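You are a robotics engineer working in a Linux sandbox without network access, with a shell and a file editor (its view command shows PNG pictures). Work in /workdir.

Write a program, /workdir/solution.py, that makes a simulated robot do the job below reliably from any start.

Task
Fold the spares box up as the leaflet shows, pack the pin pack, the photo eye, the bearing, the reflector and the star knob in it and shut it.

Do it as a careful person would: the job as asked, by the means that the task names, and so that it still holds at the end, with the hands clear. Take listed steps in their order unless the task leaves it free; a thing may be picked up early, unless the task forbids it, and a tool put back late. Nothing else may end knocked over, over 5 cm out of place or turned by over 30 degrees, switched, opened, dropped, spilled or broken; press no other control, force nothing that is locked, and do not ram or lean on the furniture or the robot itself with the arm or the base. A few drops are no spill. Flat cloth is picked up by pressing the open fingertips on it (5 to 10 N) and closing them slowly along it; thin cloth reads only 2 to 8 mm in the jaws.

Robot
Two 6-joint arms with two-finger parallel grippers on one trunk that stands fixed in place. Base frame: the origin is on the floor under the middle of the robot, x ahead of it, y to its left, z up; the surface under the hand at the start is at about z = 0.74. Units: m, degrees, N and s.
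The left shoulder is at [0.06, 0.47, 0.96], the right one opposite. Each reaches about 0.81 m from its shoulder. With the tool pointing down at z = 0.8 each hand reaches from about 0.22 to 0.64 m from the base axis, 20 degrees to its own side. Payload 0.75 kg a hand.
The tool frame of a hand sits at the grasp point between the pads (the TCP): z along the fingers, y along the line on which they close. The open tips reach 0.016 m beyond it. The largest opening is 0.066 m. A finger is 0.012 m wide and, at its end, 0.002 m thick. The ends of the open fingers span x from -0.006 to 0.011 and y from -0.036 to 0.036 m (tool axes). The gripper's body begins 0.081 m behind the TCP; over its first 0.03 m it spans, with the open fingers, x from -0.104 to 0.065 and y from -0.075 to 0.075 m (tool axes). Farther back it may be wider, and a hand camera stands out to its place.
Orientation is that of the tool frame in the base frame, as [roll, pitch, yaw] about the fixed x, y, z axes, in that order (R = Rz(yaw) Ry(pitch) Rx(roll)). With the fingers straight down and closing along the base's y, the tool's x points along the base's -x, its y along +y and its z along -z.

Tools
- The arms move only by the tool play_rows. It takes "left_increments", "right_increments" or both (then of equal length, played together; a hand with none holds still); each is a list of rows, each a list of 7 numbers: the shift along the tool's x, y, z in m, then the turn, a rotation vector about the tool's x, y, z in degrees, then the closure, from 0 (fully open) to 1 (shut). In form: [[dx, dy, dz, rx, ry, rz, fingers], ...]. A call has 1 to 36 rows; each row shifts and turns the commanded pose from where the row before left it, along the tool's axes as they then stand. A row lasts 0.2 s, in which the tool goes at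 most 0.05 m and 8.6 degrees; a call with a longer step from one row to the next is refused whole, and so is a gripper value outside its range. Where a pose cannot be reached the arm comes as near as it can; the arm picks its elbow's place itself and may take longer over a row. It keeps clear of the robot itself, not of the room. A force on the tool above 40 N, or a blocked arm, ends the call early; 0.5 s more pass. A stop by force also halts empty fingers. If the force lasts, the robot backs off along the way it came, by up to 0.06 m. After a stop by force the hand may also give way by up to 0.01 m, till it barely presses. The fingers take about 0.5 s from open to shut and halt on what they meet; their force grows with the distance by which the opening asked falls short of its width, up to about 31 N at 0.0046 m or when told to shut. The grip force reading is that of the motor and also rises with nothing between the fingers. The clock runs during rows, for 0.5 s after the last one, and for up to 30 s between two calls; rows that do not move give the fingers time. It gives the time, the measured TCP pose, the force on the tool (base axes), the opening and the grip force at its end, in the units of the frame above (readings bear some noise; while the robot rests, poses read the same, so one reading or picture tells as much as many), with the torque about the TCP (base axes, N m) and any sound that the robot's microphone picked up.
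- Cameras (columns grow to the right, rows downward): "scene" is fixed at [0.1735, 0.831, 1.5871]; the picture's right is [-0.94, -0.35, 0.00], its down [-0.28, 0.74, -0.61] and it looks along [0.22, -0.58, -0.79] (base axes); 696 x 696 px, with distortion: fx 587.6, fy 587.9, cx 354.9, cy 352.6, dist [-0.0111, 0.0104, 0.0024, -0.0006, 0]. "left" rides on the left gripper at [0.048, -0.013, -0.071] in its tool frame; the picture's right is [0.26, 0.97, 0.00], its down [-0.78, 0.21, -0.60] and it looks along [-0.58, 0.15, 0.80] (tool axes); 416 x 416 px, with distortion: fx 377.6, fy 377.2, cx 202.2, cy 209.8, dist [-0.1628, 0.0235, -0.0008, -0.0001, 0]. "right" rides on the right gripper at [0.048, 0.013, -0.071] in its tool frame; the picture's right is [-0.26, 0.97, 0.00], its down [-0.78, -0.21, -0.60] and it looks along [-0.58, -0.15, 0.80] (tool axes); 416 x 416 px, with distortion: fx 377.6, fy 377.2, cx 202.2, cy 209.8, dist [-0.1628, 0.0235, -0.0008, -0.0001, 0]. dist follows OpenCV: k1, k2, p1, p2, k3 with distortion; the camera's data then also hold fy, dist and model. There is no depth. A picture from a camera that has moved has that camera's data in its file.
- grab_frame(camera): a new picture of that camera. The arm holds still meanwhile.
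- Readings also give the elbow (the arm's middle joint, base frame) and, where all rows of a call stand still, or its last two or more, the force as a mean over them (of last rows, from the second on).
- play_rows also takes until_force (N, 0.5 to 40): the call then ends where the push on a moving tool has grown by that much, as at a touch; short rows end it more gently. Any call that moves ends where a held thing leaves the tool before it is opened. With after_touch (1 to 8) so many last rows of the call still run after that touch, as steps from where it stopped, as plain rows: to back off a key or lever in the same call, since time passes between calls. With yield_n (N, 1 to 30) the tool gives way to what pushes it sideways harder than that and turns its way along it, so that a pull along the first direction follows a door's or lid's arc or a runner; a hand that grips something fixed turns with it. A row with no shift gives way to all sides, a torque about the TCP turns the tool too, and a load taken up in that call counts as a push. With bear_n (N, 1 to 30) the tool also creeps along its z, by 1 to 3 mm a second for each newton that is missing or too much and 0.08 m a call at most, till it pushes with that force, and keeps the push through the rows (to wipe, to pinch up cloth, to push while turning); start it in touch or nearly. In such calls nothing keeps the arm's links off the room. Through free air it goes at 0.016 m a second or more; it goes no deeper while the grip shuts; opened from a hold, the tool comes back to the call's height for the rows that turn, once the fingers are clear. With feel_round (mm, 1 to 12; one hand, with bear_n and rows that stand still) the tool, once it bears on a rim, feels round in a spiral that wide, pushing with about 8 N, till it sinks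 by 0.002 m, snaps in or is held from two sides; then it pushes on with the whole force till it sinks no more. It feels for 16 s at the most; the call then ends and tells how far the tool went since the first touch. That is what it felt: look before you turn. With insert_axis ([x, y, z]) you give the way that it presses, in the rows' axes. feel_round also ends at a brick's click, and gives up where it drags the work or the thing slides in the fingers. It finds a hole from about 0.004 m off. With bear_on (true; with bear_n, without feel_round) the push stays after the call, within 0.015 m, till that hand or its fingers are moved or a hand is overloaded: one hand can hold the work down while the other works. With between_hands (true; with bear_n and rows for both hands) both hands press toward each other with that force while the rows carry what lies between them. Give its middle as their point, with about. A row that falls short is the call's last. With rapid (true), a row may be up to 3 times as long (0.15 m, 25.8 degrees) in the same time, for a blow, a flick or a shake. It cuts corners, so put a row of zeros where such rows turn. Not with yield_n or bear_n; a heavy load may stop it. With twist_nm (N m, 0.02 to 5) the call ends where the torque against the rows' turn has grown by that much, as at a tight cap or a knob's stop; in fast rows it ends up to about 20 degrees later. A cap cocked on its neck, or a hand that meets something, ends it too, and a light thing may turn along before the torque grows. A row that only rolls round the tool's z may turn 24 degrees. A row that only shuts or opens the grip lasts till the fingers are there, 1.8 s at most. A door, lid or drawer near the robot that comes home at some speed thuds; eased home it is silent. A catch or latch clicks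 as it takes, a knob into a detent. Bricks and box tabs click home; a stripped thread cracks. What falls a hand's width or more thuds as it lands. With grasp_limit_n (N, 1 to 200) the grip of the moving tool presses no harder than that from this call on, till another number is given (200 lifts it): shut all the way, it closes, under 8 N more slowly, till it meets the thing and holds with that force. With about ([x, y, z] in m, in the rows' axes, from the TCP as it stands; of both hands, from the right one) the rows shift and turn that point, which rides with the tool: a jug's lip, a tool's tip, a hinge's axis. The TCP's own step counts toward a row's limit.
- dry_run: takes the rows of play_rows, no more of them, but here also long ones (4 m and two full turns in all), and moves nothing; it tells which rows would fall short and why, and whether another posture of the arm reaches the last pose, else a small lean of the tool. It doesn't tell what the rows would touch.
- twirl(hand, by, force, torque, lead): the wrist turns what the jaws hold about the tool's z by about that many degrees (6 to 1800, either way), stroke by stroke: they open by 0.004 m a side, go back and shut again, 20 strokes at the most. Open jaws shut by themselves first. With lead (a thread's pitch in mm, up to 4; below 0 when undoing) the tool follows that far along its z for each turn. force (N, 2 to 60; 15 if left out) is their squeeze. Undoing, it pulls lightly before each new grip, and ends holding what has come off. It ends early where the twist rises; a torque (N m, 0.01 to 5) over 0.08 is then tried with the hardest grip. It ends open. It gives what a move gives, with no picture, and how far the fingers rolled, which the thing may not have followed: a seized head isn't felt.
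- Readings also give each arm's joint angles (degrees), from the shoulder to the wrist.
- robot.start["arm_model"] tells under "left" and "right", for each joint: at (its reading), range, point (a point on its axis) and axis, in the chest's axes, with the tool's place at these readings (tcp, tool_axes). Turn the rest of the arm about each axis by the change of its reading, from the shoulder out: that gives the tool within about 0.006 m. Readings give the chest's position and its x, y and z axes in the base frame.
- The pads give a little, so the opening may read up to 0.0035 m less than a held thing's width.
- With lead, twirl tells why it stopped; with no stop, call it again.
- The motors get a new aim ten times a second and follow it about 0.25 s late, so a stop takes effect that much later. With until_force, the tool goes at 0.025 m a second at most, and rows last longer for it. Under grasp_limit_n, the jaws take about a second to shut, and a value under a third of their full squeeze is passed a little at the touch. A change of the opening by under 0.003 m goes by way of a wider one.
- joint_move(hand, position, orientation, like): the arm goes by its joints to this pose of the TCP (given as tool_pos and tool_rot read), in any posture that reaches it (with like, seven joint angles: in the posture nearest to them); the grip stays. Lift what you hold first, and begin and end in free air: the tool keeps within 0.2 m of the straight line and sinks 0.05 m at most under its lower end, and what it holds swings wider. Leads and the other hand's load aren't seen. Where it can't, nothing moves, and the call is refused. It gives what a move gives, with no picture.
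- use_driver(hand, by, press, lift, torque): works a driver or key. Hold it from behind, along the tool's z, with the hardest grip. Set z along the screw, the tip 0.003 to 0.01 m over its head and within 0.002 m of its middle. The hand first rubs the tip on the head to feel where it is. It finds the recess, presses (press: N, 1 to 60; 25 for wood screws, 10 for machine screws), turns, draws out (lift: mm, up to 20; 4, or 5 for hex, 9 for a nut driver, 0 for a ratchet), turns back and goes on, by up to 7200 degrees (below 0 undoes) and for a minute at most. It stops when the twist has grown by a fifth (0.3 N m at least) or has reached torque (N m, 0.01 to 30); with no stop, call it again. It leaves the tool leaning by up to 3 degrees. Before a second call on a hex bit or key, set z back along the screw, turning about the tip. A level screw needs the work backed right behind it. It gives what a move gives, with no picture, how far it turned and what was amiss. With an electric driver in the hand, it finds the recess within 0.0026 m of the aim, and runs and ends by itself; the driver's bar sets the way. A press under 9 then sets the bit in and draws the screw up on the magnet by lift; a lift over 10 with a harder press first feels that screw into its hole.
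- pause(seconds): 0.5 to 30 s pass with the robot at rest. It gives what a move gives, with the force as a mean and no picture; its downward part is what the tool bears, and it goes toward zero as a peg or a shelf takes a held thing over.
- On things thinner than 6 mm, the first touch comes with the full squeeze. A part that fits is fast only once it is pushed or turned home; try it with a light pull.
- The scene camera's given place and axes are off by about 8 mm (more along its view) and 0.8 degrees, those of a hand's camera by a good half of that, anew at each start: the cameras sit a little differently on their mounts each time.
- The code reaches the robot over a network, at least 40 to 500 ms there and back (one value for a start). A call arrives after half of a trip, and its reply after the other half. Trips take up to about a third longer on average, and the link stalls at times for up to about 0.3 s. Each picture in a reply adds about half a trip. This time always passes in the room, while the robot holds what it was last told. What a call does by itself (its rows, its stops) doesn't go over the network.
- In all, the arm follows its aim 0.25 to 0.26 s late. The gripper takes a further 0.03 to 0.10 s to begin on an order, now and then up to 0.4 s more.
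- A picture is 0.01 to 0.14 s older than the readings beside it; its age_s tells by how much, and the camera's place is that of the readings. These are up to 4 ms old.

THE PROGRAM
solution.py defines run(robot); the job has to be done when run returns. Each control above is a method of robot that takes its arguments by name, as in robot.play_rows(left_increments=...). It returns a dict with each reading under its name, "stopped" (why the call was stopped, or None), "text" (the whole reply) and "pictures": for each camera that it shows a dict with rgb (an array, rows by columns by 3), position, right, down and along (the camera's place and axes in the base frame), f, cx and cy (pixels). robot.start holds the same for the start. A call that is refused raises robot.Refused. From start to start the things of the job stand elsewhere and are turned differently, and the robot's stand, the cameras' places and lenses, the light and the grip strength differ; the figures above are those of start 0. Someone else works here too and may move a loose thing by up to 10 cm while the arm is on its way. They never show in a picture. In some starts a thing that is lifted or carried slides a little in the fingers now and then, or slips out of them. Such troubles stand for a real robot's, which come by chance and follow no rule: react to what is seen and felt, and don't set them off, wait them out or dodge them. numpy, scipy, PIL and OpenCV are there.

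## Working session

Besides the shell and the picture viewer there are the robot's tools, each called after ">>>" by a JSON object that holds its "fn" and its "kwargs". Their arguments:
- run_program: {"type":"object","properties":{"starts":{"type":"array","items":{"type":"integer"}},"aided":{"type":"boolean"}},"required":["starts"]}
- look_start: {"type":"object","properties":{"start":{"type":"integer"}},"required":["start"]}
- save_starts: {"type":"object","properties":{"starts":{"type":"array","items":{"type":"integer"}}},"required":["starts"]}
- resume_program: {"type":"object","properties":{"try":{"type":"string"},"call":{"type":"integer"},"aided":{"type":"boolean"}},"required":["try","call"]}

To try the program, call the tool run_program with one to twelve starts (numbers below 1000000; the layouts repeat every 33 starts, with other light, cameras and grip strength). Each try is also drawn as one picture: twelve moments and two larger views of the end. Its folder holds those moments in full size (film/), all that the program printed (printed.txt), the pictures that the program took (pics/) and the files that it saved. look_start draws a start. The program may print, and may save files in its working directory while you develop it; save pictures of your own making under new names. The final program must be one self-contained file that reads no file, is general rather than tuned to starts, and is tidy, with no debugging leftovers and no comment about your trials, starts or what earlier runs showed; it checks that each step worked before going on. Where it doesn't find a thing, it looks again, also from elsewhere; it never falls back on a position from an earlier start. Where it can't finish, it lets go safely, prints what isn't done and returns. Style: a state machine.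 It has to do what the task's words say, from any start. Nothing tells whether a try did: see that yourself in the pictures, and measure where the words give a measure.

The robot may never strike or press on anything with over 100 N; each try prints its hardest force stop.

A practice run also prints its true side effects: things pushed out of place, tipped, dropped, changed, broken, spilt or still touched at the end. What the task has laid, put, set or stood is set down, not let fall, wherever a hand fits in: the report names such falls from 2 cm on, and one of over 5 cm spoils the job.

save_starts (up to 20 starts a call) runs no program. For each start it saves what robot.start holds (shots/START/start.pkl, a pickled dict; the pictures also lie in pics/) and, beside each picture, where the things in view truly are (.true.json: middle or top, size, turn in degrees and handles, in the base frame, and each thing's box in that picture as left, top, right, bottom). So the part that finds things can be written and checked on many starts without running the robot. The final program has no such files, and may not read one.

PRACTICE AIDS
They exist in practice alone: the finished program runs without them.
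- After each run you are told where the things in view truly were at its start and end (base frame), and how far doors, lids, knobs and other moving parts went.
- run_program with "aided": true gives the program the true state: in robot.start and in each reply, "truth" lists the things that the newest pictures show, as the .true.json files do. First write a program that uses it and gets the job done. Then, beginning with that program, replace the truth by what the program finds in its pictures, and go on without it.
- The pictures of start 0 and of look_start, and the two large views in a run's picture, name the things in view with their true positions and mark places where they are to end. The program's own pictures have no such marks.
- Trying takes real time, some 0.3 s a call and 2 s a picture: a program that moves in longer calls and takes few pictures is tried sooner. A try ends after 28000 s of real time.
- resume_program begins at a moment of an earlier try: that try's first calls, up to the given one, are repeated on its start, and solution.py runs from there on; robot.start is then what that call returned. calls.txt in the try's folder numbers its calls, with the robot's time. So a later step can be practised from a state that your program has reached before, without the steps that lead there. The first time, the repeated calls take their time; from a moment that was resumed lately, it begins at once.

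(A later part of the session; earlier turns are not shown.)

```bash
cd /workdir && cat dev/prim.py
```

```text
def look(g,*cams):
    B=g.belief; g.robot.tag='look'; vs=[g.picture(c) for c in cams]; t=truebox(g)
    B.expect_box(t.p,t.yaw,1,0.6)
    for k,a in g.robot.fold.items(): B.expect_fold(k,a,0.5)
    return B.fit(vs)
LEVEL=-1.7
def crease_of(g,h,name,along):
    c=Crease(g.belief.box,h,'top' if name=='inner' else name,along)
    if name=='inner': c.length=50.5
    def score(pitch):
        c.pitch=pitch; return min(12,min(room(h,*c.inner(-25,3,r,50)[:2]) for r in range(0,45,6)))-abs(pitch)/20
    c.pitch=max((0,10,-10,20,-20),key=score)
    return c
def foldof(g,name):
    f=g.robot.fold
    return f['top']+0.87*f['inner'] if name=='inner' else f[name]
def approach(g,h,name,along,inside,roll):
    a=g.arm[h]; fold=foldof(g,name); c=crease_of(g,h,name,along); top=c.length*sin(min(fold,90))
    w=c.inner(-inside,max(70,top+40),roll,66); g.travel(h,*w[:3],height=70)
    look(g,h,'scene'); c=crease_of(g,h,name,along)
    g.move(**{h:[c.inner(-inside,top+10,roll,66)]},free=True); m=look(g,h)
    return crease_of(g,h,name,along)
def pin(g,h,name,along,inside,r0,P):
    c=approach(g,h,name,along,inside,r0)
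    g.move(**{h:[c.inner(-inside,6,r0,66)]}); g.move(**{h:[c.inner(-inside,3,r0,66),to(push=-P*Z)]},stride=4); return c
def unpin(g,h,c,r,P):
    a=g.arm[h]; w=a.opening; u=(a.pose[0]-c.origin)@heading(c.heading)-w/2*cos(r)
    g.move(**{h:[c.inner(u,3,r,w,a.gap,-0.8*P*Z)]}); a.gap=w
    g.move(**{h:[c.inner(u,3,r*(1-t),w+(66-w)*t) for t in np.linspace(0,1,max(3,int((66-w)/6)))[1:]]+[to(),to(push=0),c.inner(u,70,0,66)]},free=True,turn=8)
def stroke(g,h,name,along,P=21,H=3,top=42):
    a=g.arm[h]; fold=foldof(g,name); c=crease_of(g,h,name,along)
    r0=-1.7 if fold<5 else -1; inside=min(63.5-c.skin(fold)[0],42); c=pin(g,h,name,along,inside,r0,P)
    tq=lambda: np.array(g.readings[h+'_wrist_torque'])@heading(c.heading+90)
    if fold<3:
        while tq()>0.1 and r0>-6: r0-=0.7; g.move(**{h:[c.inner(-inside,3,r0,66)]})
    while tq()<0.4 and r0<2: r0+=0.4; g.move(**{h:[c.inner(-inside,3,r0,66)]})
    if fold<5: top=r0+(42 if name=='inner' else 27)*c.length/63
    rs=np.linspace(r0,top,9)[1:]; log=f'{name} {fold:.0f} r{r0:.1f}'; w=c.contact(inside,fold,r0)[0]
    if fold<31:
        last=c.contact(inside,c.rolling(inside,fold,r0,rs)[-1],top)[0]-10
        g.move(**{h:[c.inner(-inside,3,r0,w,last),to(),to()]},grasp_limit_n=16.5 if fold<5 else 11); log+=f' o{a.opening:.1f} f{a.squeeze:.0f} F{np.linalg.norm(a.force):.0f}'
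        inside+=np.clip(a.opening+1.5-w,-3,3); fs=c.rolling(inside,fold,r0,rs)
        path=[c.inner(-inside,3,r,c.contact(inside,f,r)[0]-1.5,last,c.force(H*min(1,(r+3)/12),P)) for f,r in zip(fs,rs)]
    else:
        fs=np.interp(rs,[r0,top],[fold+10,135]); ws=[c.contact(inside,f,r)[0] for f,r in zip(fs,rs)]
        path=[c.inner(-inside,3,r0,w-2,w-6),to(),to()]+[c.inner(-inside,3,r,w,w-2,c.force(H,P)) for w,r in zip(ws,rs)]
    g.move(**{h:path},turn=1.5 if fold<5 else 2.7,grasp_limit_n=16.5 if fold<5 else 11); g.robot.tag=name; g.picture(h); log+=f' |{foldof(g,name):.0f}/{fs[-1]:.0f} {a.opening-c.contact(inside,fs[-1],top)[0]:.1f} f{a.squeeze:.0f} F{np.linalg.norm(a.force):.0f}'
    if fold<5: g.readings=g.robot.pause(seconds=3)
    unpin(g,h,c,top,P); g.picture(h); print(log,f'-> {foldof(g,name):.0f}',[round(c*1000) for c in g.robot.box['centre'][:2]])
def flatten(g,h,name,along,P=20,hold=0,last=172):
    a=g.arm[h]; fold=foldof(g,name); c=crease_of(g,h,name,along)
    inside=min(63-c.skin(fold)[0],c.length+4); c=pin(g,h,name,along,inside,0,P)
    fs=np.linspace(fold,last,15); rs=np.interp(fs,[fold,115,150,172],[0,40,40,15])
    path=[c.inner(-inside,3,r,min(66,c.contact(inside,f,r)[0]),None,c.force(np.interp(f,[fold,100,135,160],[0,4,4,0]),P)) for f,r in zip(fs,rs)]
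    g.move(**{h:path},turn=3,grasp_limit_n=25); g.picture(h); log=f'{name} {fold:.0f} flat {foldof(g,name):.0f} o{a.opening:.0f}/{a.gap:.0f} f{a.squeeze:.0f} F{np.linalg.norm(a.force):.0f}'
    if hold: g.readings=g.robot.pause(seconds=hold)
    g.move(**{h:[c.inner(-inside,3,r,min(66,c.contact(inside,f,r)[0]),None,-P*Z) for f,r in ((140,28),(110,20),(85,5))]+[c.inner(-inside,3,0,66,66,0),c.inner(-inside,70,0,66)]},free=True)
    g.picture(h); print(log,f'-> {foldof(g,name):.0f}',[round(c*1000) for c in g.robot.box['centre'][:2]])
def crease(g,h,name,along=0,**kw):
    for k in range(7):
        if g.robot.fold[name]>(58 if name[0]=='s' else 48): return flatten(g,h,name,along,**kw)
        stroke(g,h,name,along)

def grasp(h,p,yaws):
    opts=[]
    az=bearing(p-SHOULDER[h])
    for y in yaws:
        for pitch in range(-50,51,10):
            for roll in (0,-8,8):
                R=tool(y)@rot(pitch*Y)@rot(roll*X); m=min(room(h,p,R),room(h,p+50*Z,R))
                if pitch>-35 or True: opts.append((min(m,10)-abs(pitch)/10-abs(roll)/3-abs(wrap(y-az))/100,y,R))
    return max(opts,key=lambda o:o[0])
def shift_part(g,h,name,dest):
    t=g.robot.parts[name]; p=from_metres(t['centre']); p[2]=4; a=g.arm[h]
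    yaws=[t['yaw'],t['yaw']+180] if name not in('bearing','star knob') else [bearing(p-SHOULDER[h])]
    _,y,R=grasp(h,p,yaws); g.travel(h,p+50*Z,R,66); g.move(**{h:[to(p)]},stride=12); g.move(**{h:[to(gap=0),to(),to()]},grasp_limit_n=15)
    R2=max([rot((d-y)*Z)@R for d in (90,-90)],key=lambda R:room(h,dest,R))
    g.travel(h,dest+15*Z,R2,None,50); g.move(**{h:[to(dest+5*Z)]},stride=4); g.move(**{h:[to(gap=66),to(),to(),to(dest+60*Z)]},free=True)
def carry(g,h,name,along,dest,yaw):
    a=g.arm[h]; look(g,'scene'); c=Crease(g.belief.box,h,name,along); f=g.robot.fold[name]
    w=to(c.point(*c.skin(f,20)-(1.5,0)),c.axes(f-90)); g.travel(h,w[0]-45*w[1][:,2],w[1],40); look(g,h)
    c=Crease(g.belief.box,h,name,along); w=to(c.point(*c.skin(f,20)-(1.5,0)),c.axes(f-90))
    g.move(**{h:[w]},stride=10); g.move(**{h:[to(gap=0),to(),to()]},grasp_limit_n=200); b=g.belief.box; path=[]
    for t in np.linspace(0,1,12):
        T=rot(t*wrap(yaw-b.yaw)*Z); path.append(to(b.p+t*(dest-b.p)+T@(w[0]-b.p)+5*Z,T@w[1]))
    g.move(**{h:path+[to(path[-1][0]-5*Z)]},stride=15,turn=4); g.move(**{h:[to(gap=40),to(),to(),to(a.p-60*a.R[:,2])]},free=True); tell(g,'carried',h)
def press_at(g,h,x,y,R,P=15,z=3):
    b=g.belief.box; p=b.at(x,y,z); R=b.R@R
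    g.travel(h,p+50*Z,R,0); g.move(**{h:[to(p+4*Z)]},stride=12); g.move(**{h:[to(p),to(push=-P*Z)]},stride=4)
def let_go(g,h):
    a=g.arm[h]; g.move(**{h:[to(push=0),to(a.p+80*Z)]},free=True)
def ear(g,h,end,s,rho=36,z=20,last=168):
    a=g.arm[h]; mark='+' if s>0 else '-'; name=f"{'back' if end>0 else 'front'} ear{mark}"
    def pose(e,side,pitch,up=0):
        R,t=g.belief.box.but({'side'+mark:side,name:e}).frames()[name]
        tz=-s*X; tx=end*s*Y
        return t+R@vec(s*(86.5+z+up),end*(76+rho),0),R@np.c_[tx,np.cross(tz,tx),tz]@rot(pitch*Y)
    es=np.linspace(g.robot.fold[name],last,22); side=88
    pitch=max(range(-20,21,5),key=lambda k:min(12,min(room(h,*pose(e,side,k,u)) for e in es for u in (0,)))-abs(k)/10)
    now=lambda up: pose(g.robot.fold[name],g.robot.fold['side'+mark],pitch,up)
    g.travel(h,*now(45),30); look(g,h)
    g.move(**{h:[to(*now(30)),to(*now(0))]},stride=10,free=True); g.move(**{h:[to(gap=0),to(),to()]},grasp_limit_n=200)
    path=[to(*pose(e,side,pitch)) for e in es]
    g.move(**{h:path[:11]},turn=8); tell(g,name+f' half pitch {pitch}',h,[h])
    g.move(**{h:path[11:]},turn=8); tell(g,name+' full',h,[h])
    g.move(**{h:[to(*pose(e,side,pitch)) for e in np.linspace(last,92,10)]+[to(gap=24),to(),to(),to(*pose(92,side,pitch,45))]},turn=8,stride=12,free=True); tell(g,'released',h)
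HB=[((-12,12),(-30,30),(-97,-40)),((-8,10),(-20,20),(-40,0)),((-25,25),(-75,75),(-135,-97)),((-104,-25),(-27,27),(-150,-100)),((25,65),(-32,32),(-110,-73)),((-35,35),(-35,35),(-230,-135))]
HP=np.concatenate([np.stack(np.meshgrid(*[np.linspace(a,b,int((b-a)/15)+2) for a,b in box]),-1).reshape(-1,3) for box in HB])
def apart(a,b):
    q=(a[0]+HP@a[1].T-b[0])@b[1]
    return min(np.linalg.norm(np.maximum(0,np.maximum(np.array(box)[:,0]-q,q-np.array(box)[:,1])),axis=1).min() for box in HB)
def lowest(a): return (a[0]+HP[HP[:,2]<-60]@a[1].T)[:,2].min()
def front_path(b,x=0):
    def W(y,z,lean,gap): 
        return to(b.at(x,y-gap/2*cos(lean),z-gap/2*sin(lean)),b.R@tool(0,lean,90),gap)
    rise=[W(-79-r*cos(a),1.5+r*sin(a),l,0) for r,a,l in ((104,1,36),(90,1,36),(85,7,36),(80,14,38),(77,25,40),(77,37,40),(77,50,37),(77,63,32),(77,76,26),(77,88,20))]
    over=[]; flat=Box(np.zeros(3),np.eye(3))
    for T in range(20,181,16):
        p=flat.but({'front':90,'top':T/2,'inner':T/2}).on('inner',0,-131-26,-1.5); lean=np.interp(T,[110,170],[20,0])
        over.append(W(p[1],p[2],lean,max(0,(p[1]+np.interp(T,[100,150],[85,81]))/cos(lean))))
    return rise,over
def rise(g):
    h='right'; a=g.arm[h]; rise,over=front_path(g.belief.box)
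    g.travel(h,rise[0][0]+40*Z,rise[0][1],0); look(g,h); rise,over=front_path(g.belief.box)
    g.move(right=[to(rise[0][0]+10*Z),rise[0]],stride=8,free=True)
    g.move(right=rise[1:],stride=8,turn=4,grasp_limit_n=200); tell(g,'88',h,[h])
def over(g):
    h='right'; a=g.arm[h]; b=g.belief.box
    def W(y,z,lean,outer,py=0,pz=0):
        gap=max(0,(y-outer)/cos(lean)); return to(b.at(0,y-gap/2*cos(lean),z-gap/2*sin(lean)),b.R@tool(0,lean,90),gap,b.R@vec(0,py,pz))
    for tag,ws in (('a',[W(-90,60,20,-90),W(-78,58,20,-78,5)]),('b',[W(-67,55,20,-88,6,-7)]),('c',[W(-64,48,15,-88,2,-12)]),('c2',[W(-61,42,10,-88,0,-14)]),('d',[W(-54,36,5,-88,0,-12),W(-47,29,0,-87,0,-9)]),
                   ('e',[W(-48,22,0,-85,0,-7),W(-55,17,0,-83,0,-5)]),('f',[W(-65,14,0,-82),W(-72,13,0,-81),to(gap=0),to(),to()])):
        g.move(right=ws,stride=4,turn=4); tell(g,tag,h,[h])
    for P in (10,20):
        g.move(right=[to(push=-P*Z),to(),to()]); tell(g,f'pressed {P}',h,[h])
    g.move(right=[to(push=0),to(gap=40),to(),to(),to(a.p+60*Z)],free=True); tell(g,'released',h)
def shove(g,h,name,along,last=165,r=38,N=17):
    a=g.arm[h]; fold=g.robot.fold[name]
    def path(pitch):
        c=Crease(g.belief.box,h,name,along); R=c.axes(0)@rot(pitch*Y)
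        def w(f,n=0): return to(c.point(*c.skin(f,r)-(20,0)),R,40,c.force(n*sin(f),-n*cos(f)))
        first=w(fold-22)
        return [to(first[0]+40*Z,R,40),first]+[w(f,np.interp(f,[fold,fold+60],[0,N])) for f in np.linspace(fold-12,last,12)]+[w(f,n) for f,n in ((140,8),(115,2))]+[to(w(100)[0]+40*Z,push=0)]
    best=max(range(-30,31,10),key=lambda o:min(10,min(room(h,*w[:2]) if w[1] is not None else 99 for w in path(o)))-abs(o)/10)
    g.travel(h,*path(best)[0][:3]); look(g,h); ws=path(best)
    g.move(**{h:ws[:2]},stride=12,free=True); print(g.belief.box.local(a.p),g.belief.box.local(ws[1][0])); g.move(**{h:ws[2:-3]},stride=6,grasp_limit_n=200); tell(g,f'{name} {best}',h,[h]); g.move(**{h:ws[-3:]},stride=12,free=True); tell(g,'released',h)
def lift_lid(g,top=30):
    h='left'; a=g.arm[h]; f=g.robot.fold['flap']
    def pose(th,r=24):
        b=g.belief.box; fl=f-0.4*th; lean=90-(th+fl)
        return b.but({'back':th,'flap':fl}).on('flap',0,272.5+r),b.R@tool(0,-lean,90)
    g.travel(h,*pose(0,70),30); look(g,h)
    g.move(left=[to(*pose(0))],stride=10,free=True); g.move(left=[to(gap=0),to(),to()],grasp_limit_n=200)
    g.move(left=[to(*pose(t)) for t in np.linspace(0,top,8)],stride=15); tell(g,'lid lifted',h,[h])
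    g.move(left=[to(*pose(t)) for t in np.linspace(top,top*0.45,4)]+[to(gap=40),to(),to(),to(*pose(top*0.45,80))],stride=15,free=True); tell(g,'let go',h)
def lid_pose(b,back,lid,rho,lean,off=0,gap=0):
    return to(b.but({'back':back,'lid':lid}).on('lid',0,124+rho,-1.5-off),b.R@tool(0,lean,-90),gap)
def ear_path(b,end,s,R,first,last,rho=38,up=14):
    mark='+' if s>0 else '-'; name=f"{'back' if end>0 else 'front'} ear{mark}"
    def w(e,off=0): return to(b.but({name:e}).on(name,s*(86.5+40),end*(76+rho),-10-off)+up*R[:,2],R,0)
    return [to(w(first,8)[0]+35*Z,R,0),w(first,8)]+[w(e) for e in np.linspace(first,last,14)]+[w(e) for e in np.linspace(last,85,5)]+[to(w(85)[0]+35*Z,R)]
def push_ear(g,h,end,s,R,last=163):
    name=f"{'back' if end>0 else 'front'} ear{'+' if s>0 else '-'}"; first=g.robot.fold[name]; o=g.arm['right']
    g.travel(h,*ear_path(g.belief.box,end,s,R,first,last)[0][:3]); look(g,h); ws=ear_path(g.belief.box,end,s,R,first,last)
    print('apart',min(apart(w[:2],(o.p,o.R)) for w in ws))
    g.move(**{h:ws[:2]},stride=10,free=True); g.move(**{h:ws[2:16]},stride=8); tell(g,name,h,[h]); g.move(**{h:ws[16:]},stride=15,free=True); tell(g,'released',h)
def raise_back(g):
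    h='left'; a=g.arm[h]; b=g.belief.box; th=g.robot.fold['back']; R=b.R@tool(0,45,-90)
    g.travel(h,b.at(0,300,50),R,0); g.move(left=[to(b.at(0,290,8)),to(b.at(0,252,8))],stride=12,free=True); tell(g,'under',h,[h])
    ws=[lid_pose(b,t,0,130,45,np.interp(t,[20,75],[18,0])) for t in np.linspace(15,94,11)]
    g.move(left=ws[:5],stride=15); tell(g,'half',h,[h]); g.move(left=ws[5:],stride=15); tell(g,'up',h,[h])
    g.move(left=ws[:2:-1]+[to(ws[3][0]+60*Y)],stride=25,free=True); tell(g,'back',h)
PLACES={'pin pack':(-50,2,0),'photo eye':(3,-26,90),'star knob':(54,-26,90),'reflector':(0,30,90),'bearing':(52,30,90)}
WIDE={'pin pack':28,'photo eye':30,'star knob':38,'reflector':36,'bearing':40}
def pack(g,h,name):
    t=g.robot.parts[name]; p=from_metres(t['centre']); p[2]=4; a=g.arm[h]; b=g.belief.box; x,y,d=PLACES[name]
    yaws=[t['yaw'],t['yaw']+180] if name not in('bearing','star knob') else [bearing(p-SHOULDER[h])]
    _,yaw,R=grasp(h,p,yaws); g.travel(h,p+50*Z,R,66); g.move(**{h:[to(p)]},stride=12); f0=g.robot.pause(seconds=1)[h+'_contact_force'][2]; g.move(**{h:[to(gap=0),to(),to()]},grasp_limit_n=15)
    dest=b.at(x,y,7); R2=max([rot((b.yaw+d+k-yaw)*Z)@R for k in (90,-90)],key=lambda R:min(room(h,dest,R),15)-(abs(inverse(h,dest,R)[5])/50 if room(h,dest,R)>0 else 0))
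    w=a.opening; g.travel(h,dest+55*Z,R2,None,70); g.move(**{h:[to(dest+8*Z)]},stride=10,free=True); g.move(**{h:[to(dest)]},stride=3); g.move(**{h:[to(gap=w+10),to(),to(),to(dest+70*Z)]},stride=15,free=True)
    g.picture(h); t=g.robot.parts[name]; print(name,f'{w:.0f}',truebox(g).local(from_metres(t['centre'])),t['yaw'])
def sweep_path(b,end,s,R,first,rho=37,z=24):
    mark='+' if s>0 else '-'; name=f"{'back' if end>0 else 'front'} ear{mark}"
    def w(e,outer=95,off=0):
        x=86.5-rho*sin(e)+(10+off)*cos(e)+3; y=76+rho*cos(e)+(10+off)*sin(e); outer=max(outer,x)
        return to(b.at(s*(x+outer)/2,end*y,z),R,outer-x)
    mid=b.at(s*85.5,end*(76-rho+2),z)
    return [to(w(first,off=7)[0]+40*Z,R,0),w(first,off=7)],[w(e,np.interp(e,[110,150],[95,91])) for e in np.linspace(first,150,16)]+[to(mid,R,0),to(),to()],[to(gap=22),to(),to(),to(mid+45*Z)]
def sweep(g,h,end,s,R,hold=2):
    name=f"{'back' if end>0 else 'front'} ear{'+' if s>0 else '-'}"; first=g.robot.fold[name]; o=g.arm['right' if h=='left' else 'left']
    g.travel(h,*sweep_path(g.belief.box,end,s,R,first)[0][0][:3]); look(g,h); a,b,c=sweep_path(g.belief.box,end,s,R,first)
    print('apart',min(apart(w[:2],(o.p,o.R)) for w in b[:-2]))
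    g.move(**{h:a},stride=10,free=True); g.move(**{h:b},stride=8,grasp_limit_n=200); tell(g,name,h,[h])
    if hold: g.readings=g.robot.pause(seconds=hold)
    g.move(**{h:c},stride=15,free=True); tell(g,'released',h)
def wing_lift(g,top=60,s=-1):
    h='left'; name='wing+' if s>0 else 'wing-'
    def pose(th,w=18,wing=95):
        b=g.belief.box; return b.but({'back':0.6*th,'lid':0.4*th,name:wing}).on(name,s*(82.5+w),124+98),b.R@tool(-90,45-th,-90)
    p,R=pose(0); g.travel(h,p-50*R[:,2],R,30); look(g,h); p,R=pose(0)
    g.move(left=[to(p,R)],stride=10,free=True); g.move(left=[to(gap=0),to(),to()],grasp_limit_n=200)
    o=g.arm['right']; print('apart',apart(pose(top),(o.p,o.R)))
    g.move(left=[to(*pose(t)) for t in np.linspace(0,top,10)],stride=15); tell(g,'lid lifted','scene',[h]); tell(g,'',h)
    p,R=pose(top*0.45); g.move(left=[to(*pose(t)) for t in np.linspace(top,top*0.45,5)]+[to(gap=30),to(),to(),to(p-60*R[:,2])],stride=15,free=True); tell(g,'let go',h)
def push_pose(b,back,lid,rho,lean,off=0,push=None):
    return to(b.but({'back':back,'lid':lid}).on('lid',0,124+rho,-1.5-off),b.R@tool(0,lean,-90),0,push)
def push_up(g):
    h='left'; b=g.belief.box; R=b.R@tool(0,45,-90)
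    g.travel(h,b.at(0,305,50),R,0); g.move(left=[to(b.at(0,295,10)),to(b.at(0,255,12))],stride=12,free=True); tell(g,'under',h,[h])
    ws=[push_pose(b,min(t*0.8,90),t-min(t*0.8,90),125,45,np.interp(t,[20,75],[18,0])) for t in np.linspace(15,115,12)]
    g.move(left=ws[:6],stride=15); tell(g,'half',h,[h]); g.move(left=ws[6:],stride=15); tell(g,'up','scene',[h]); tell(g,'','right')
    g.move(left=ws[:2:-1]+[to(ws[3][0]+60*Y)],stride=25,free=True); tell(g,'back',h)
def fence(g):
    b=g.belief.box; R=b.R@tool(0,40,90)
    g.travel('right',b.at(0,-100,80),R,0); g.move(right=[to(b.at(0,-95,36)),to(b.at(0,-82,36))],stride=10,free=True)
def shut_path(b,ts):
    return [push_pose(b,min(t*0.8,90),t-min(t*0.8,90),np.interp(t,[100,150],[125,110]),np.interp(t,[120,170],[45,25]),np.interp(t,[20,75],[18,0])) for t in ts]
PLACES={'pin pack':(-53,0),'reflector':(-3,33),'bearing':(47,30),'photo eye':(-6,-30),'star knob':(48,-28)}
def pack(g,h,name):
    t=g.robot.parts[name]; p=from_metres(t['centre']); p[2]=5; a=g.arm[h]; b=g.belief.box; x,y=PLACES[name]
    az=bearing(p-SHOULDER[h]); yaw=az+wrap(t['yaw']-az,180) if name not in('bearing','star knob') else az
    R=tool(yaw,15,yaw); g.travel(h,p+50*Z,R,66); g.move(**{h:[to(p)]},stride=12); g.move(**{h:[to(gap=0),to(),to()]},grasp_limit_n=15)
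    dest=b.at(x,y,8); R2=b.R@tool(90,15,90)
    w=a.opening; g.travel(h,dest+55*Z,R2,None,70); g.move(**{h:[to(dest+8*Z)]},stride=10,free=True); g.move(**{h:[to(dest)]},stride=3); g.move(**{h:[to(gap=w+8),to(),to(),to(dest+70*Z)]},stride=15,free=True)
    g.picture(h); t=g.robot.parts[name]; print(name,f'{w:.0f}',truebox(g).local(from_metres(t['centre'])),t['yaw'])
def lift_lid(g,top=55):
    h='left'; a=g.arm[h]; f=g.robot.fold['flap']
    def pose(th,r=22):
        b=g.belief.box
        return b.but({'back':0.65*th,'lid':0.35*th,'flap':f}).on('flap',0,272.5+r),b.R@tool(0,90-th-f,-90)
    g.travel(h,*pose(0,70),30); look(g,h)
    g.move(left=[to(*pose(0))],stride=10,free=True); g.move(left=[to(gap=0),to(),to()],grasp_limit_n=200)
    g.move(left=[to(*pose(t)) for t in np.linspace(0,top,10)],stride=15); tell(g,'lid lifted',h,[h])
    g.move(left=[to(*pose(t)) for t in np.linspace(top,top*0.4,4)]+[to(gap=30),to(),to(),to(*pose(top*0.4,70))],stride=15,free=True); tell(g,'let go',h)
def pair(b,tip,lean,gap,which,push=None):
    """tool pointing towards +y by lean; tip (local y,z) is the +y finger (which=1) or the -y finger (-1)"""
    return to(b.at(0,tip[0]-which*gap/2*cos(lean),tip[1]-which*gap/2*sin(lean)),b.R@tool(0,lean,90),gap,push)
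FLAT=Box(np.zeros(3),np.eye(3))
def on_lid(back,lid,s,off=0): return FLAT.but({'back':back,'lid':lid}).on('lid',0,124+s,-1.5-off)[1:]
def span(b,front,rear,push=None):
    """both fingertips given as local (y,z)"""
    d=np.subtract(rear,front); m=np.add(rear,front)/2
    return to(b.at(0,*m),b.R@tool(0,bearing(d),90)@rot(-15*Y),np.linalg.norm(d),None if push is None else b.R@vec(0,*push))
def on_flap(lid,f,q,off=0): return FLAT.but({'back':90,'lid':lid,'flap':f}).on('flap',0,272.5+q,-1.5-off)[1:]
def lean_lid(g):
    h='left'; b=g.belief.box; a=g.arm[h]
    def w(t):
        back=min(0.85*t,90); return pair(b,on_lid(back,t-back,np.interp(t,[40,95],[120,57]),np.interp(t,[20,65],[22,0])),-np.interp(t,[105,140],[50,42]),np.interp(t,[80,110],[0,64]),-1,np.interp(t,[60,105,140],[0,6,6])*(b.R@vec(0,-sin(t),cos(t))))
    g.travel(h,w(35)[0]+50*Y,w(35)[1],0); g.move(left=[w(t) for t in np.linspace(35,142,16)],stride=15); tell(g,'leaning','scene',HANDS)
    print(g.insist(h,1.5,12,2),a.push); tell(g,'leaning','scene',HANDS)
def tuck(g):
    h='right'; b=g.belief.box; f=g.robot.fold['flap']; a,l=g.arm[h],g.arm['left']
    def w(lid,f,push=None,off=0,q=27):
        B=on_flap(lid,f,q,off); A=on_lid(90,lid,np.clip(50-B[0],112,136),off)
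        return span(b,B,A,push)
    g.move(right=[to(b.at(0,-125,45)),to(b.at(0,-125,175),w(56,f)[1],50),to(w(56,f)[0]+55*Z)],stride=25,free=True); print(look(g,'right')); b=g.belief.box; tell(g,'over','right',HANDS)
    g.move(right=[w(56,f,off=10)]+[w(k,f,(0,-2)) for k in (56,62,68)],stride=8); print(g.insist(h,1.5,6,1),a.push); tell(g,'68','right',HANDS)
    g.move(left=[to(push=-b.R[:,1]*3),to()]); tell(g,'touch','right',HANDS); print(look(g,'right')); b=g.belief.box
    anchor=b.local(l.pose[0])[1]
    fs=np.linspace(f,106,8)
    g.move(right=[w(68,k,(9*(k-f)/(106-f),-3)) for k in fs],left=[to(push=-b.R[:,1]*(3+6*(k-f)/(106-f))) for k in fs],stride=5); tell(g,'folded','right',HANDS)
    for k in range(2):
        dy=b.local(l.pose[0])[1]-anchor; b.p=b.at(0,dy); a.p=w(68,106)[0]; print(dy,g.insist(h,1,20,1),a.push); tell(g,'insisted','right',HANDS)
    check(g,'folded')
    g.move(right=[w(73,106),span(b,(-64.5,55),on_lid(90,77.5,112)),span(b,(-67,55),on_lid(90,80,112))],stride=4); tell(g,'80','right',HANDS)
    g.move(right=[span(b,(-78,56),on_lid(90,84,112),(0,-4)),to(),to()],left=[to(push=-b.R[:,1]*2)],stride=4); tell(g,'84','right',HANDS)
    g.move(right=[span(b,(-90,52),on_lid(90,91,112),(0,-8)),to(),to()],stride=4); tell(g,'91','right',HANDS); tell(g,'','scene'); check(g,'shut')
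    g.readings=g.robot.pause(seconds=10)
    g.move(right=[to(push=0),to(g.arm[h].p+70*Z)],stride=10,free=True); tell(g,'right off','scene',HANDS)
    g.move(left=[to(push=0),to(g.arm['left'].p+50*Y+50*Z)],stride=10,free=True); tell(g,'left off','scene')
    g.readings=g.robot.pause(seconds=10); tell(g,'later','scene')
```

```bash
cd /workdir && for f in e21 e22 e26 e27 e28 e29 e31 e32 e33; do echo "=== $f"; cat dev/$f.py; done; cat tmp/fake.py tmp/ld.py tmp/mont.py
```

```text
=== e21
def main(g):
    let_go(g,'left'); rest(g,'left')
    for k in range(3):
        if foldof(g,'inner')<7: stroke(g,'right','inner',0)
    rest(g,'right'); look(g,'scene'); press_at(g,'left',0,25,tool(0,35,-90),18); check(g,'lifted'); front(g); rest(g,'right'); let_go(g,'left'); rest(g,'left'); tell(g,'front'); check(g,'front')
=== e22
def main(g):
    h='right'; a=g.arm[h]; b=g.belief.box; rise,over=front_path(b)
    g.travel(h,rise[0][0]+40*Z,rise[0][1],0); look(g,h); b=g.belief.box; rise,over=front_path(b)
    g.move(right=[to(rise[0][0]+10*Z),rise[0]],stride=8,free=True)
    g.move(right=rise[1:],stride=8,turn=4,grasp_limit_n=200); tell(g,'88',h,[h]); check(g,'risen')
    def W(y,z,lean,gap,push=None): return to(b.at(0,y-gap/2*cos(lean),z-gap/2*sin(lean)),b.R@tool(0,lean,90),gap,push)
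    flat=Box(np.zeros(3),np.eye(3)); over=[]
    for T in range(20,171,15):
        top=min(T/3,20); r=np.interp(T,[20,80],[26,37])
        p=flat.but({'front':90,'top':top,'inner':T-top}).on('inner',0,-131-r,-1.5); lean=np.interp(T,[80,155],[20,0])
        over.append(W(p[1],p[2],lean,max(0,(p[1]+np.interp(T,[100,150],[86,82]))/cos(lean)),-np.interp(T,[20,80],[0,6])*Z))
    for tag,ws in (('T50',over[:3]),('T95',over[3:6]),('T125',over[6:8]),('T155',over[8:10]),('T170',over[10:])):
        g.move(right=ws,stride=5,turn=4); tell(g,tag,h,[h])
    g.move(right=[W(-74,15,0,8,0),to(gap=0),to(),to()]); tell(g,'squeezed',h,[h]); check(g,'squeezed')
    g.move(right=[to(push=-10*Z),to(),to()]); tell(g,'pressed',h,[h])
    g.move(right=[to(push=0),to(gap=40),to(),to(),to(a.p+60*Z)],free=True); tell(g,'released',h)
=== e26
def main(g):
    h='right'; a=g.arm[h]; b=g.belief.box
    def W(y,z,lean,outer,py=0,pz=0):
        gap=max(0,(y-outer)/cos(lean)); return to(b.at(0,y-gap/2*cos(lean),z-gap/2*sin(lean)),b.R@tool(0,lean,90),gap,b.R@vec(0,py,pz))
    for tag,ws in (('c',[W(-90,60,20,-90),W(-78,58,20,-78,5),W(-67,55,20,-88,6,-7),W(-64,48,15,-88,2,-12)]),('c2',[W(-61,42,10,-88,0,-11)]),('d',[W(-54,34,5,-88,0,-7),W(-47,25,0,-87,0,-5)]),
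                   ('e',[W(-47,14,0,-85,0,-2),W(-50,7,0,-83)])):
        g.move(right=ws,stride=4,turn=4); tell(g,tag,h,[h])
    check(g,'low')
    g.move(right=[W(-57,6,0,-82),W(-62,6,0,-81),to(gap=0),to(),to()],stride=4); tell(g,'f',h,[h])
    for P in (6,12,18,0,-10,-20):
        g.move(right=[to(b.at(0,-74,6),push=P*Z),to(),to()]); tell(g,f'pull {P}',h,[h])
    g.move(right=[to(push=0),to(gap=40),to(),to(),to(a.p+70*Z)],free=True); tell(g,'released',h)
    rest(g,'right'); let_go(g,'left'); rest(g,'left'); tell(g,'front'); check(g,'front')
=== e27
def main(g):
    look(g,'scene'); press_at(g,'right',0,-75,tool(0,30,90),20,48.5); tell(g,'held','right',['right']); check(g,'held')
    ear(g,'left',1,1,rho=32); ear(g,'left',1,-1,rho=32); check(g,'ears')
    lift_lid(g); h='left'; a=g.arm[h]; b=g.belief.box; th=g.robot.fold['back']
    w=lid_pose(b,th-8,0,165,45); g.travel(h,w[0]+vec(0,25,40),w[1],0); g.move(left=[w,lid_pose(b,th-8,0,135,45)],stride=12,free=True); tell(g,'under',h,[h])
    g.move(left=[lid_pose(b,t,0,135,45,np.interp(t,[20,75],[18,0])) for t in np.linspace(th+5,92,10)],stride=15); tell(g,'up',h,[h]); check(g,'up')
    g.move(left=[lid_pose(b,90,t,130,45) for t in (5,10,15,20)],stride=15); tell(g,'20',h,[h])
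    r=g.arm['right']; g.move(right=[to(push=0),to(r.p+15*Z),to(b.at(0,-170,70))],free=True); tell(g,'right off',h,[h])
    for ts in ((30,40,50),(60,70),(76,82),(86,90),(94,)):
        g.move(left=[lid_pose(b,90,t,125,np.interp(t,[20,70],[45,10])) for t in ts],stride=10); tell(g,f'lid {ts[-1]}',h,[h]); tell(g,'','right')
    g.move(left=[to(push=-15*Z),to(),to()]); tell(g,'pressed',h,[h]); check(g,'pressed')
    g.move(left=[to(push=0),to(a.p+60*Z)],stride=5,free=True); tell(g,'released',h); rest(g,'left'); tell(g,'end')
=== e28
def main(g):
    look(g,'scene'); press_at(g,'right',0,-8,tool(0,30,90),18); check(g,'held')
    for s in (1,-1): push_ear(g,'left',1,s,tool(0,25,-90))
    check(g,'ears'); lift_lid(g); raise_back(g); rest(g,'left'); let_go(g,'right'); look(g,'right'); check(g,'raised')
    g.travel('right',vec(400,-250,130),tool(0),66); g.picture('right'); g.picture('scene')
    for n in PLACES: pack(g,'right',n)
    rest(g,'right'); tell(g,'packed'); check(g,'packed')
=== e29
def main(g):
    for s in (1,-1): sweep(g,'left',1,s,tool(-90,25,-90),hold=0 if s>0 else 5)
    check(g,'ears'); wing_lift(g); check(g,'lifted'); push_up(g); rest(g,'left'); let_go(g,'right'); look(g,'right'); tell(g,'end'); check(g,'raised')
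=== e31
def main(g):
    h='left'; b=g.belief.box
    for n in (1,3,8):
        for k in range(n): g.readings=g.robot.pause(seconds=30)
        g.move(left=[to(push=0)]+shut_path(b,np.linspace(175,60,12)),stride=15); tell(g,f'after {n}','scene')
        g.readings=g.robot.pause(seconds=20); tell(g,f'  20 s later','scene')
        if n==8: break
        g.move(left=shut_path(b,np.linspace(60,180,16)),stride=12); g.move(left=[to(push=b.R@vec(0,-1,-4)),to(),to()]); tell(g,'pressed','scene')
=== e32
def main(g):
    h='left'; look(g,'scene'); b=g.belief.box; R=b.R@tool(0)
    g.travel(h,b.at(0,250,60),R,0); g.move(left=[to(b.at(0,250,25))]+[to(b.at(0,272.5+28*cos(f)-5*sin(f),3+28*sin(f))) for f in range(100,-1,-10)]+[to(),to(),to(b.at(0,330,30)),to(b.at(0,330,70))],stride=8,free=True); tell(g,'opened',h)
    lift_lid(g); check(g,'lifted')
    R=b.R@tool(0,50,-90); g.travel(h,b.at(0,310,50),R,0); g.move(left=[to(b.at(0,300,10)),to(b.at(0,250,12))],stride=12,free=True); tell(g,'under',h,[h])
    ws=[pair(b,on_lid(0.85*t,0.15*t,np.interp(t,[30,90],[120,50]),np.interp(t,[20,65],[22,0])),-50,0,1) for t in np.linspace(20,107,12)]
    g.move(left=ws,stride=15); tell(g,'up','scene',[h]); g.readings=g.robot.pause(seconds=5)
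    g.move(left=ws[:1:-1]+[to(ws[2][0]+60*Y)],stride=25,free=True); tell(g,'back',h); rest(g,'left'); let_go(g,'right'); look(g,'right'); check(g,'raised')
    g.travel('right',vec(400,-250,130),tool(0),66); g.picture('right'); g.picture('scene')
    for n in PLACES: pack(g,'right',n)
    rest(g,'right'); tell(g,'packed'); check(g,'packed')
=== e33
def main(g):
    look(g,'scene'); fence(g); lean_lid(g); check(g,'leaning'); tuck(g)
"""dry run of solution.py with an ideal robot: catches python errors and reach problems. usage: fake.py START"""
import pickle,sys,copy,numpy as np,json
from scipy.spatial.transform import Rotation as Ro
class Fake:
    class Refused(Exception): pass
    def __init__(s,n):
        s.start=pickle.load(open(f'/workdir/shots/{n}/start.pkl','rb')); s.r={k:v for k,v in s.start.items() if k not in('pictures','arm_model')}
        s.truth=json.load(open(f'/workdir/shots/{n}/pics/000_scene.true.json'))['things']; s.start['truth']=s.truth; s.rows=0
        s.seat={}
        for h in('left','right'):
            R=s.R(h); P=s.start['pictures'][h]; s.seat[h]={k:R.T@(np.array(P[k])-(np.array(s.r[h+'_tool_pos']) if k=='position' else 0)) for k in('position','right','down','along')}
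    def R(s,h): return Ro.from_euler('xyz',s.r[h+'_tool_rot'],degrees=True).as_matrix()
    def out(s): return dict(s.r,stopped=None,text='',pictures={},truth=s.truth)
    def play_rows(s,**kw):
        for h in('left','right'):
            for row in kw.get(h+'_increments',[]):
                assert np.all(np.isfinite(row))
                R=s.R(h); s.r[h+'_tool_pos']=list(np.array(s.r[h+'_tool_pos'])+R@row[:3]); s.r[h+'_tool_rot']=list(Ro.from_matrix(R@Ro.from_rotvec(row[3:6],degrees=True).as_matrix()).as_euler('xyz',degrees=True)); s.r[h+'_opening']=0.066*(1-row[6]); s.rows+=1
        return s.out()
    def pause(s,**kw): return s.out()
    dry_run=pause
    def grab_frame(s,camera):
        P=dict(s.start['pictures'][camera])
        if camera!='scene':
            R=s.R(camera)
            for k,v in s.seat[camera].items(): P[k]=list(R@v+(np.array(s.r[camera+'_tool_pos']) if k=='position' else 0))
            P['rgb']=np.full_like(P['rgb'],128); P['rgb'][::2,::2]=100
        return dict(s.out(),pictures={camera:P})
if __name__=='__main__':
    import os; os.chdir('/tmp'); G={}; exec(compile(open('/workdir/solution.py').read(),'solution.py','exec'),G)
    G['Belief'].fit=lambda s,v,**k:(100,0); G['Belief'].fit_fingertips=lambda s,v,o:True
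    for n in sys.argv[1:]:
        f=Fake(int(n))
        if G['RESUME']:
            import base64; st=pickle.loads(base64.b64decode(G['RESUME']))
            for h,a in st['arms'].items():
                p,R=a['aim']; f.r[h+'_tool_pos']=G['to_metres'](p-16*R[:,2]); f.r[h+'_tool_rot']=list(Ro.from_matrix(R).as_euler('xyz',degrees=True))
            f.truth=[t for t in f.truth if not t["name"].startswith("spares box")]; f.start=dict(f.out(),pictures=f.start['pictures'])
        print('== start',n); G['run'](f); print('rows',f.rows)
import pickle,glob,sys,time
for f in sorted(glob.glob('/workdir/lib/[a-w]_*.py')): exec(compile(open(f).read(),f,'exec'))
np.set_printoptions(precision=1,suppress=True,linewidth=200)
from PIL import Image
sys.path.insert(0,'/workdir/tmp')
from mont import mont
def draw(view,box,scale=2):
    im=cv2.resize(view.rgb,None,fx=scale,fy=scale,interpolation=cv2.INTER_CUBIC)
    P,uv,n,pa=visible_rim(box,view)
    for a in uv: cv2.circle(im,tuple(np.round((a+.5)*scale-.5).astype(int)),1,(255,0,255),-1)
    return im
def readpose(last,h):
    R=Rotation.from_euler('xyz',last[h+'_tool_rot'],degrees=True).as_matrix(); return from_metres(last[h+'_tool_pos'])+16*R[:,2],R
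def fitcam(view,box,sp=8,sr=4,reaches=(40,40,30,20,20,12,8,5,3,3)):
    tot=np.zeros(6); W=np.diag(1/np.r_[[sp]*3,[sr]*3]**2); piv=view.p+view.R[:,2]*95
    for r in reaches:
        P,uv,n,pa=visible_rim(box,view)
        if len(P)<5: return 0,0,np.eye(6)*99
        off,ok,hid=find_borders(view,uv,n,r)
        J=-rigid_columns(pixel_slopes(view,P,n),P,piv); d=np.zeros(6)
        for k in range(4):
            s=max(r/5,.6); w=ok/(1+((off-J@d)/s)**2)/s**2/4
            H=J.T@(J*w[:,None])+W; d=np.linalg.solve(H,J.T@(w*off)-W@tot)
        tot+=d; D=rot(d[3:]); view.p=piv+d[:3]+D@(view.p-piv); view.R=D@view.R; piv=piv+d[:3]
    good=ok&(abs(off)<1.2)
    return good.sum(),good.sum()/max(1,(~hid).sum()),np.linalg.inv(H)
import pickle,sys,numpy as np
from PIL import Image, ImageDraw
def mont(ims,labels,cols=4,size=416,out='/workdir/tmp/a.png'):
    rows=(len(ims)+cols-1)//cols
    o=Image.new('RGB',(size*min(cols,len(ims)),size*rows))
    for i,(a,l) in enumerate(zip(ims,labels)):
        a=Image.fromarray(a).resize((size,size),Image.LANCZOS); ImageDraw.Draw(a).text((4,4),l,fill=(255,255,0),font_size=15); o.paste(a,(size*(i%cols),size*(i//cols)))
    o.save(out)
if __name__=='__main__':
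    L=pickle.load(open(sys.argv[1]+'/log.pkl','rb')); cams=sys.argv[2].split(','); cols=int(sys.argv[3]) if len(sys.argv)>3 else 4
    size=int(sys.argv[4]) if len(sys.argv)>4 else 400
    S=[(i,e) for i,e in enumerate(L) if e['cam'] in cams or str(i) in cams]
    if len(sys.argv)>5:
        x,y,w=map(int,sys.argv[5].split(','))
        cut=lambda e: e['pic']['rgb'][y:y+w,x:x+w] if e['cam']=='scene' else e['pic']['rgb']
    else: cut=lambda e: e['pic']['rgb']
    mont([cut(e) for i,e in S],[f"{i} {e['cam'][0]} {e['tag']}" for i,e in S],cols,size)
```

View /workdir/start0/pics/000_scene.png

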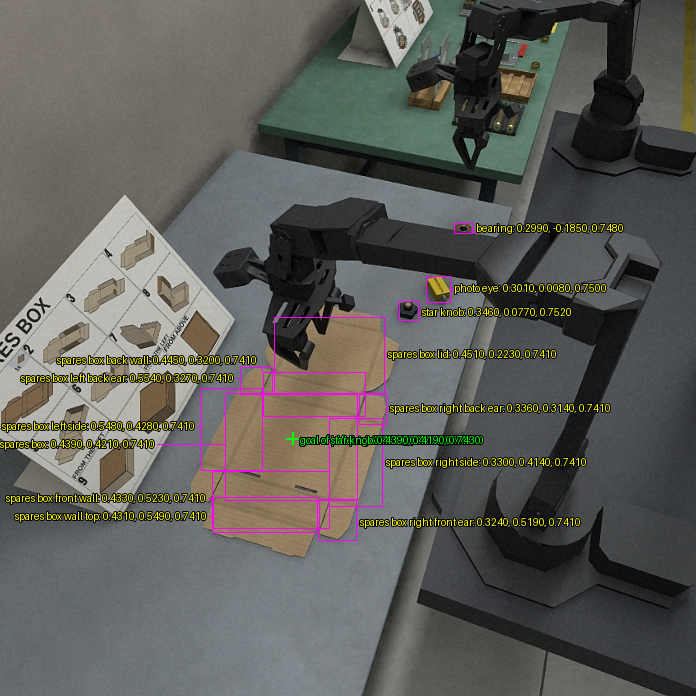

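```bash
cd /workdir && cat tmp/top.py; ls shots/0 shots/0/pics; python -c "
import json;d=json.load(open('shots/0/pics/000_scene.true.json'));print(d.keys());[print(t) for t in d['things'][:9]]"; ls runs; ls runs/060*; cat dev/e19.py dev/e20.py dev/e18.py
```

```text
exec(open('/workdir/tmp/ld.py').read())
def top(n,res=3.6):
    s=pickle.load(open(f'/workdir/shots/{n}/start.pkl','rb')); v=View('scene',s['pictures']['scene'])
    xs,ys=np.arange(850,100,-res),np.arange(750,-550,-res)
    P=np.stack([*np.meshgrid(xs,ys,indexing='ij'),np.zeros((len(xs),len(ys)))],-1)
    uv=v.project(P); im=sample(v.rgb,uv); im[~v.inside(uv)]=0; im=np.ascontiguousarray(im)
    px=lambda x,y:(int((750-y)/res),int((850-x)/res))
    for x in (220,600): cv2.line(im,px(x,750),px(x,-550),(0,255,255),1)
    for y in (-350,0): cv2.line(im,px(850,y),px(100,y),(0,255,255),1)
    cv2.putText(im,str(n),(3,18),0,0.6,(255,255,0),2)
    return im
ims=[top(n) for n in range(33)]; ims+=[ims[0]*0]*2
Image.fromarray(np.vstack([np.hstack(ims[i:i+5]) for i in range(0,35,5)])).save('/workdir/tmp/a.png')
shots/0:
pics
start.pkl

shots/0/pics:
000_left.json
000_left.png
000_left.true.json
000_right.json
000_right.png
000_right.true.json
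000_scene.json
000_scene.png
000_scene.true.json
dict_keys(['time_s', 'things'])
{'name': 'spares box', 'centre': [0.439, 0.421, 0.741], 'size': [0.173, 0.158, 0.003], 'yaw': -176.0, 'tilt': 0, 'foot_top_z': [0.74, 0.743], 'box': [225, 393, 357, 500]}
{'name': 'pin pack', 'centre': [0.587, -0.02, 0.751], 'size': [0.09, 0.028, 0.022], 'yaw': 88.0, 'tilt': 0, 'foot_top_z': [0.74, 0.762]}
{'name': 'spares box inside', 'top': [0.439, 0.419, 0.743], 'size': [0.146, 0.121], 'yaw': -176.0}
{'name': 'photo eye', 'centre': [0.301, 0.008, 0.75], 'size': [0.058, 0.03, 0.02], 'yaw': 129.0, 'tilt': 0, 'foot_top_z': [0.74, 0.76], 'box': [426, 276, 450, 302]}
{'name': 'bearing', 'centre': [0.299, -0.185, 0.748], 'size': [0.04, 0.04, 0.017], 'yaw': -128.0, 'tilt': 0, 'foot_top_z': [0.74, 0.757], 'box': [454, 223, 472, 233]}
{'name': 'reflector', 'centre': [0.555, 0.072, 0.748], 'size': [0.05, 0.036, 0.016], 'yaw': -17.0, 'tilt': 0, 'foot_top_z': [0.74, 0.756]}
{'name': 'star knob', 'centre': [0.346, 0.077, 0.752], 'size': [0.037, 0.038, 0.024], 'yaw': -86.0, 'tilt': 0, 'foot_top_z': [0.74, 0.764], 'box': [399, 301, 418, 320]}
{'name': 'spares box back wall', 'centre': [0.445, 0.32, 0.741], 'moves': 'turns', 'axis': [-1.0, -0.06, 0.0], 'pivot': [0.444, 0.342, 0.741], 'now': -0.0, 'shut_open': [90.0, 0.0], 'box': [263, 372, 365, 416]}
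{'name': 'spares box right side', 'centre': [0.33, 0.414, 0.741], 'moves': 'turns', 'axis': [-0.06, 1.0, 0.0], 'pivot': [0.353, 0.416, 0.741], 'now': 0.0, 'shut_open': [90.0, 0.0], 'box': [329, 418, 382, 506]}
002_start1
004_start12
005_start12
006_start23
007_start19
007_start23
007_start24
008_start23
009_start23
010_start23
011_start23
012_start23
013_start23
014_start23
015_start23
016_start24
017_start24
018_start24
019_start23
019_start28
020_start24
021_start24
022_start24
023_start24
024_start24
025_start24
026_start24
027_start24
028_start24
029_start24
030_start24
031_start24
032_start24
033_start22
033_start31
033_start5
034_start31
034_start5
035_start31
035_start5
036_start31
036_start5
037_start31
037_start5
038_start31
038_start5
039_start31
039_start5
040_start31
040_start5
041_start31
042_start31
043_start31
044_start31
045_start31
046_start31
047_start31
048_start31
049_start31
050_start31
051_start31
052_start31
053_start31
054_start31
055_start31
056_start31
057_start31
058_start31
059_start31
060_start31
calls.txt
ck_folded.pkl
ck_leaning.pkl
ck_shut.pkl
film
film.png
log.pkl
pics
printed.txt
solution.py
def body(g,h,p,R):
    p0,R0=g.arm[h].aim
    row=[float(v) for v in (*((p-16*R[:,2]-p0+16*R0[:,2])@R0/1000),*rotvec(R0.T@R),0)]
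    t=g.robot.r.dry_run(**{h+'_increments':[row]})['text']; return t
def main(g):
    print(body(g,'left',vec(230,200,3),tool(-90))[:600])
    for yaw,z,lean in ((-90,3,0),(-90,40,0),(-90,3,-15),(0,3,0),(180,3,0),(-45,3,0)):
        out=[]
        for y in (0,150,300,450):
            lo,hi=180,340
            for k in range(6):
                x=(lo+hi)/2
                if 'body' in body(g,'left',vec(x,y,z),tool(yaw,-lean,180)): lo=x
                else: hi=x
            out.append(round(hi))
        print(yaw,z,lean,out)
    calibrate(g,['right'])
    for n,d in (('pin pack',(450,-290)),('photo eye',(280,-280)),('star knob',(360,-300)),('reflector',(540,-290)),('bearing',(600,-220))):
        g.picture('scene')
        if n!='bearing': shift_part(g,'right',n,vec(*d,0))
    rest(g,'right'); check(g,'parked'); carry(g,'left','side+',55,vec(370,10,0),0); rest(g,'left'); tell(g,'end'); check(g,'carried')
def main(g):
    look(g,'scene'); press_at(g,'left',0,150,tool(-30),15)
    ear(g,'right',-1,1); ear(g,'right',-1,-1); rest(g,'right'); tell(g,'ears'); check(g,'ears')
def trial(g,h,name,N,P=21,along=0):
    a=g.arm[h]; c=crease_of(g,h,name,along); r0=-1.7; inside=63.5-c.length; f0=foldof(g,name)
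    c=approach(g,h,name,along,inside,r0)
    g.move(**{h:[c.inner(-inside,6,r0,66)]}); g.move(**{h:[c.inner(-inside,3,r0,66),to(push=-P*Z)]},stride=4)
    tq=lambda: np.array(g.readings[h+'_wrist_torque'])@heading(c.heading+90)
    while tq()>0.1 and r0>-6: r0-=0.7; g.move(**{h:[c.inner(-inside,3,r0,66)]})
    while tq()<0.35 and r0<2: r0+=0.35; g.move(**{h:[c.inner(-inside,3,r0,66)]})
    g.move(**{h:[c.inner(-inside,3,r0,63,52),to(),to()]},grasp_limit_n=N); log=f'{name} N{N} {f0:.1f} r{r0:.1f} o{a.opening:.1f} f{a.squeeze:.0f} tq{tq():.1f}'
    g.robot.tag=name; g.picture(h)
    for d in (1,2,3,4,6,9):
        g.move(**{h:[c.inner(-inside,3,r0+d,63,52)]}); g.picture(h); log+=f' |{foldof(g,name):.1f} {a.opening:.1f} {tq():.1f}'
        if a.opening<55: break
    g.move(**{h:[c.inner(-inside,3,r0+d,66,66),to(),c.inner(-inside,3,0,66,66,0),c.inner(-inside,70,0,66)]},free=True)
    g.picture(h); print(log,f'-> {foldof(g,name):.1f}')
def main(g):
    calibrate(g,['left']); Ns=[8,13,22]; k=0
    for name in ('flap','wing+','side-','side+'):
        for n in range(3):
            trial(g,'left',name,Ns[(k+n)%3])
            if foldof(g,name)>3: break
        k+=1
```

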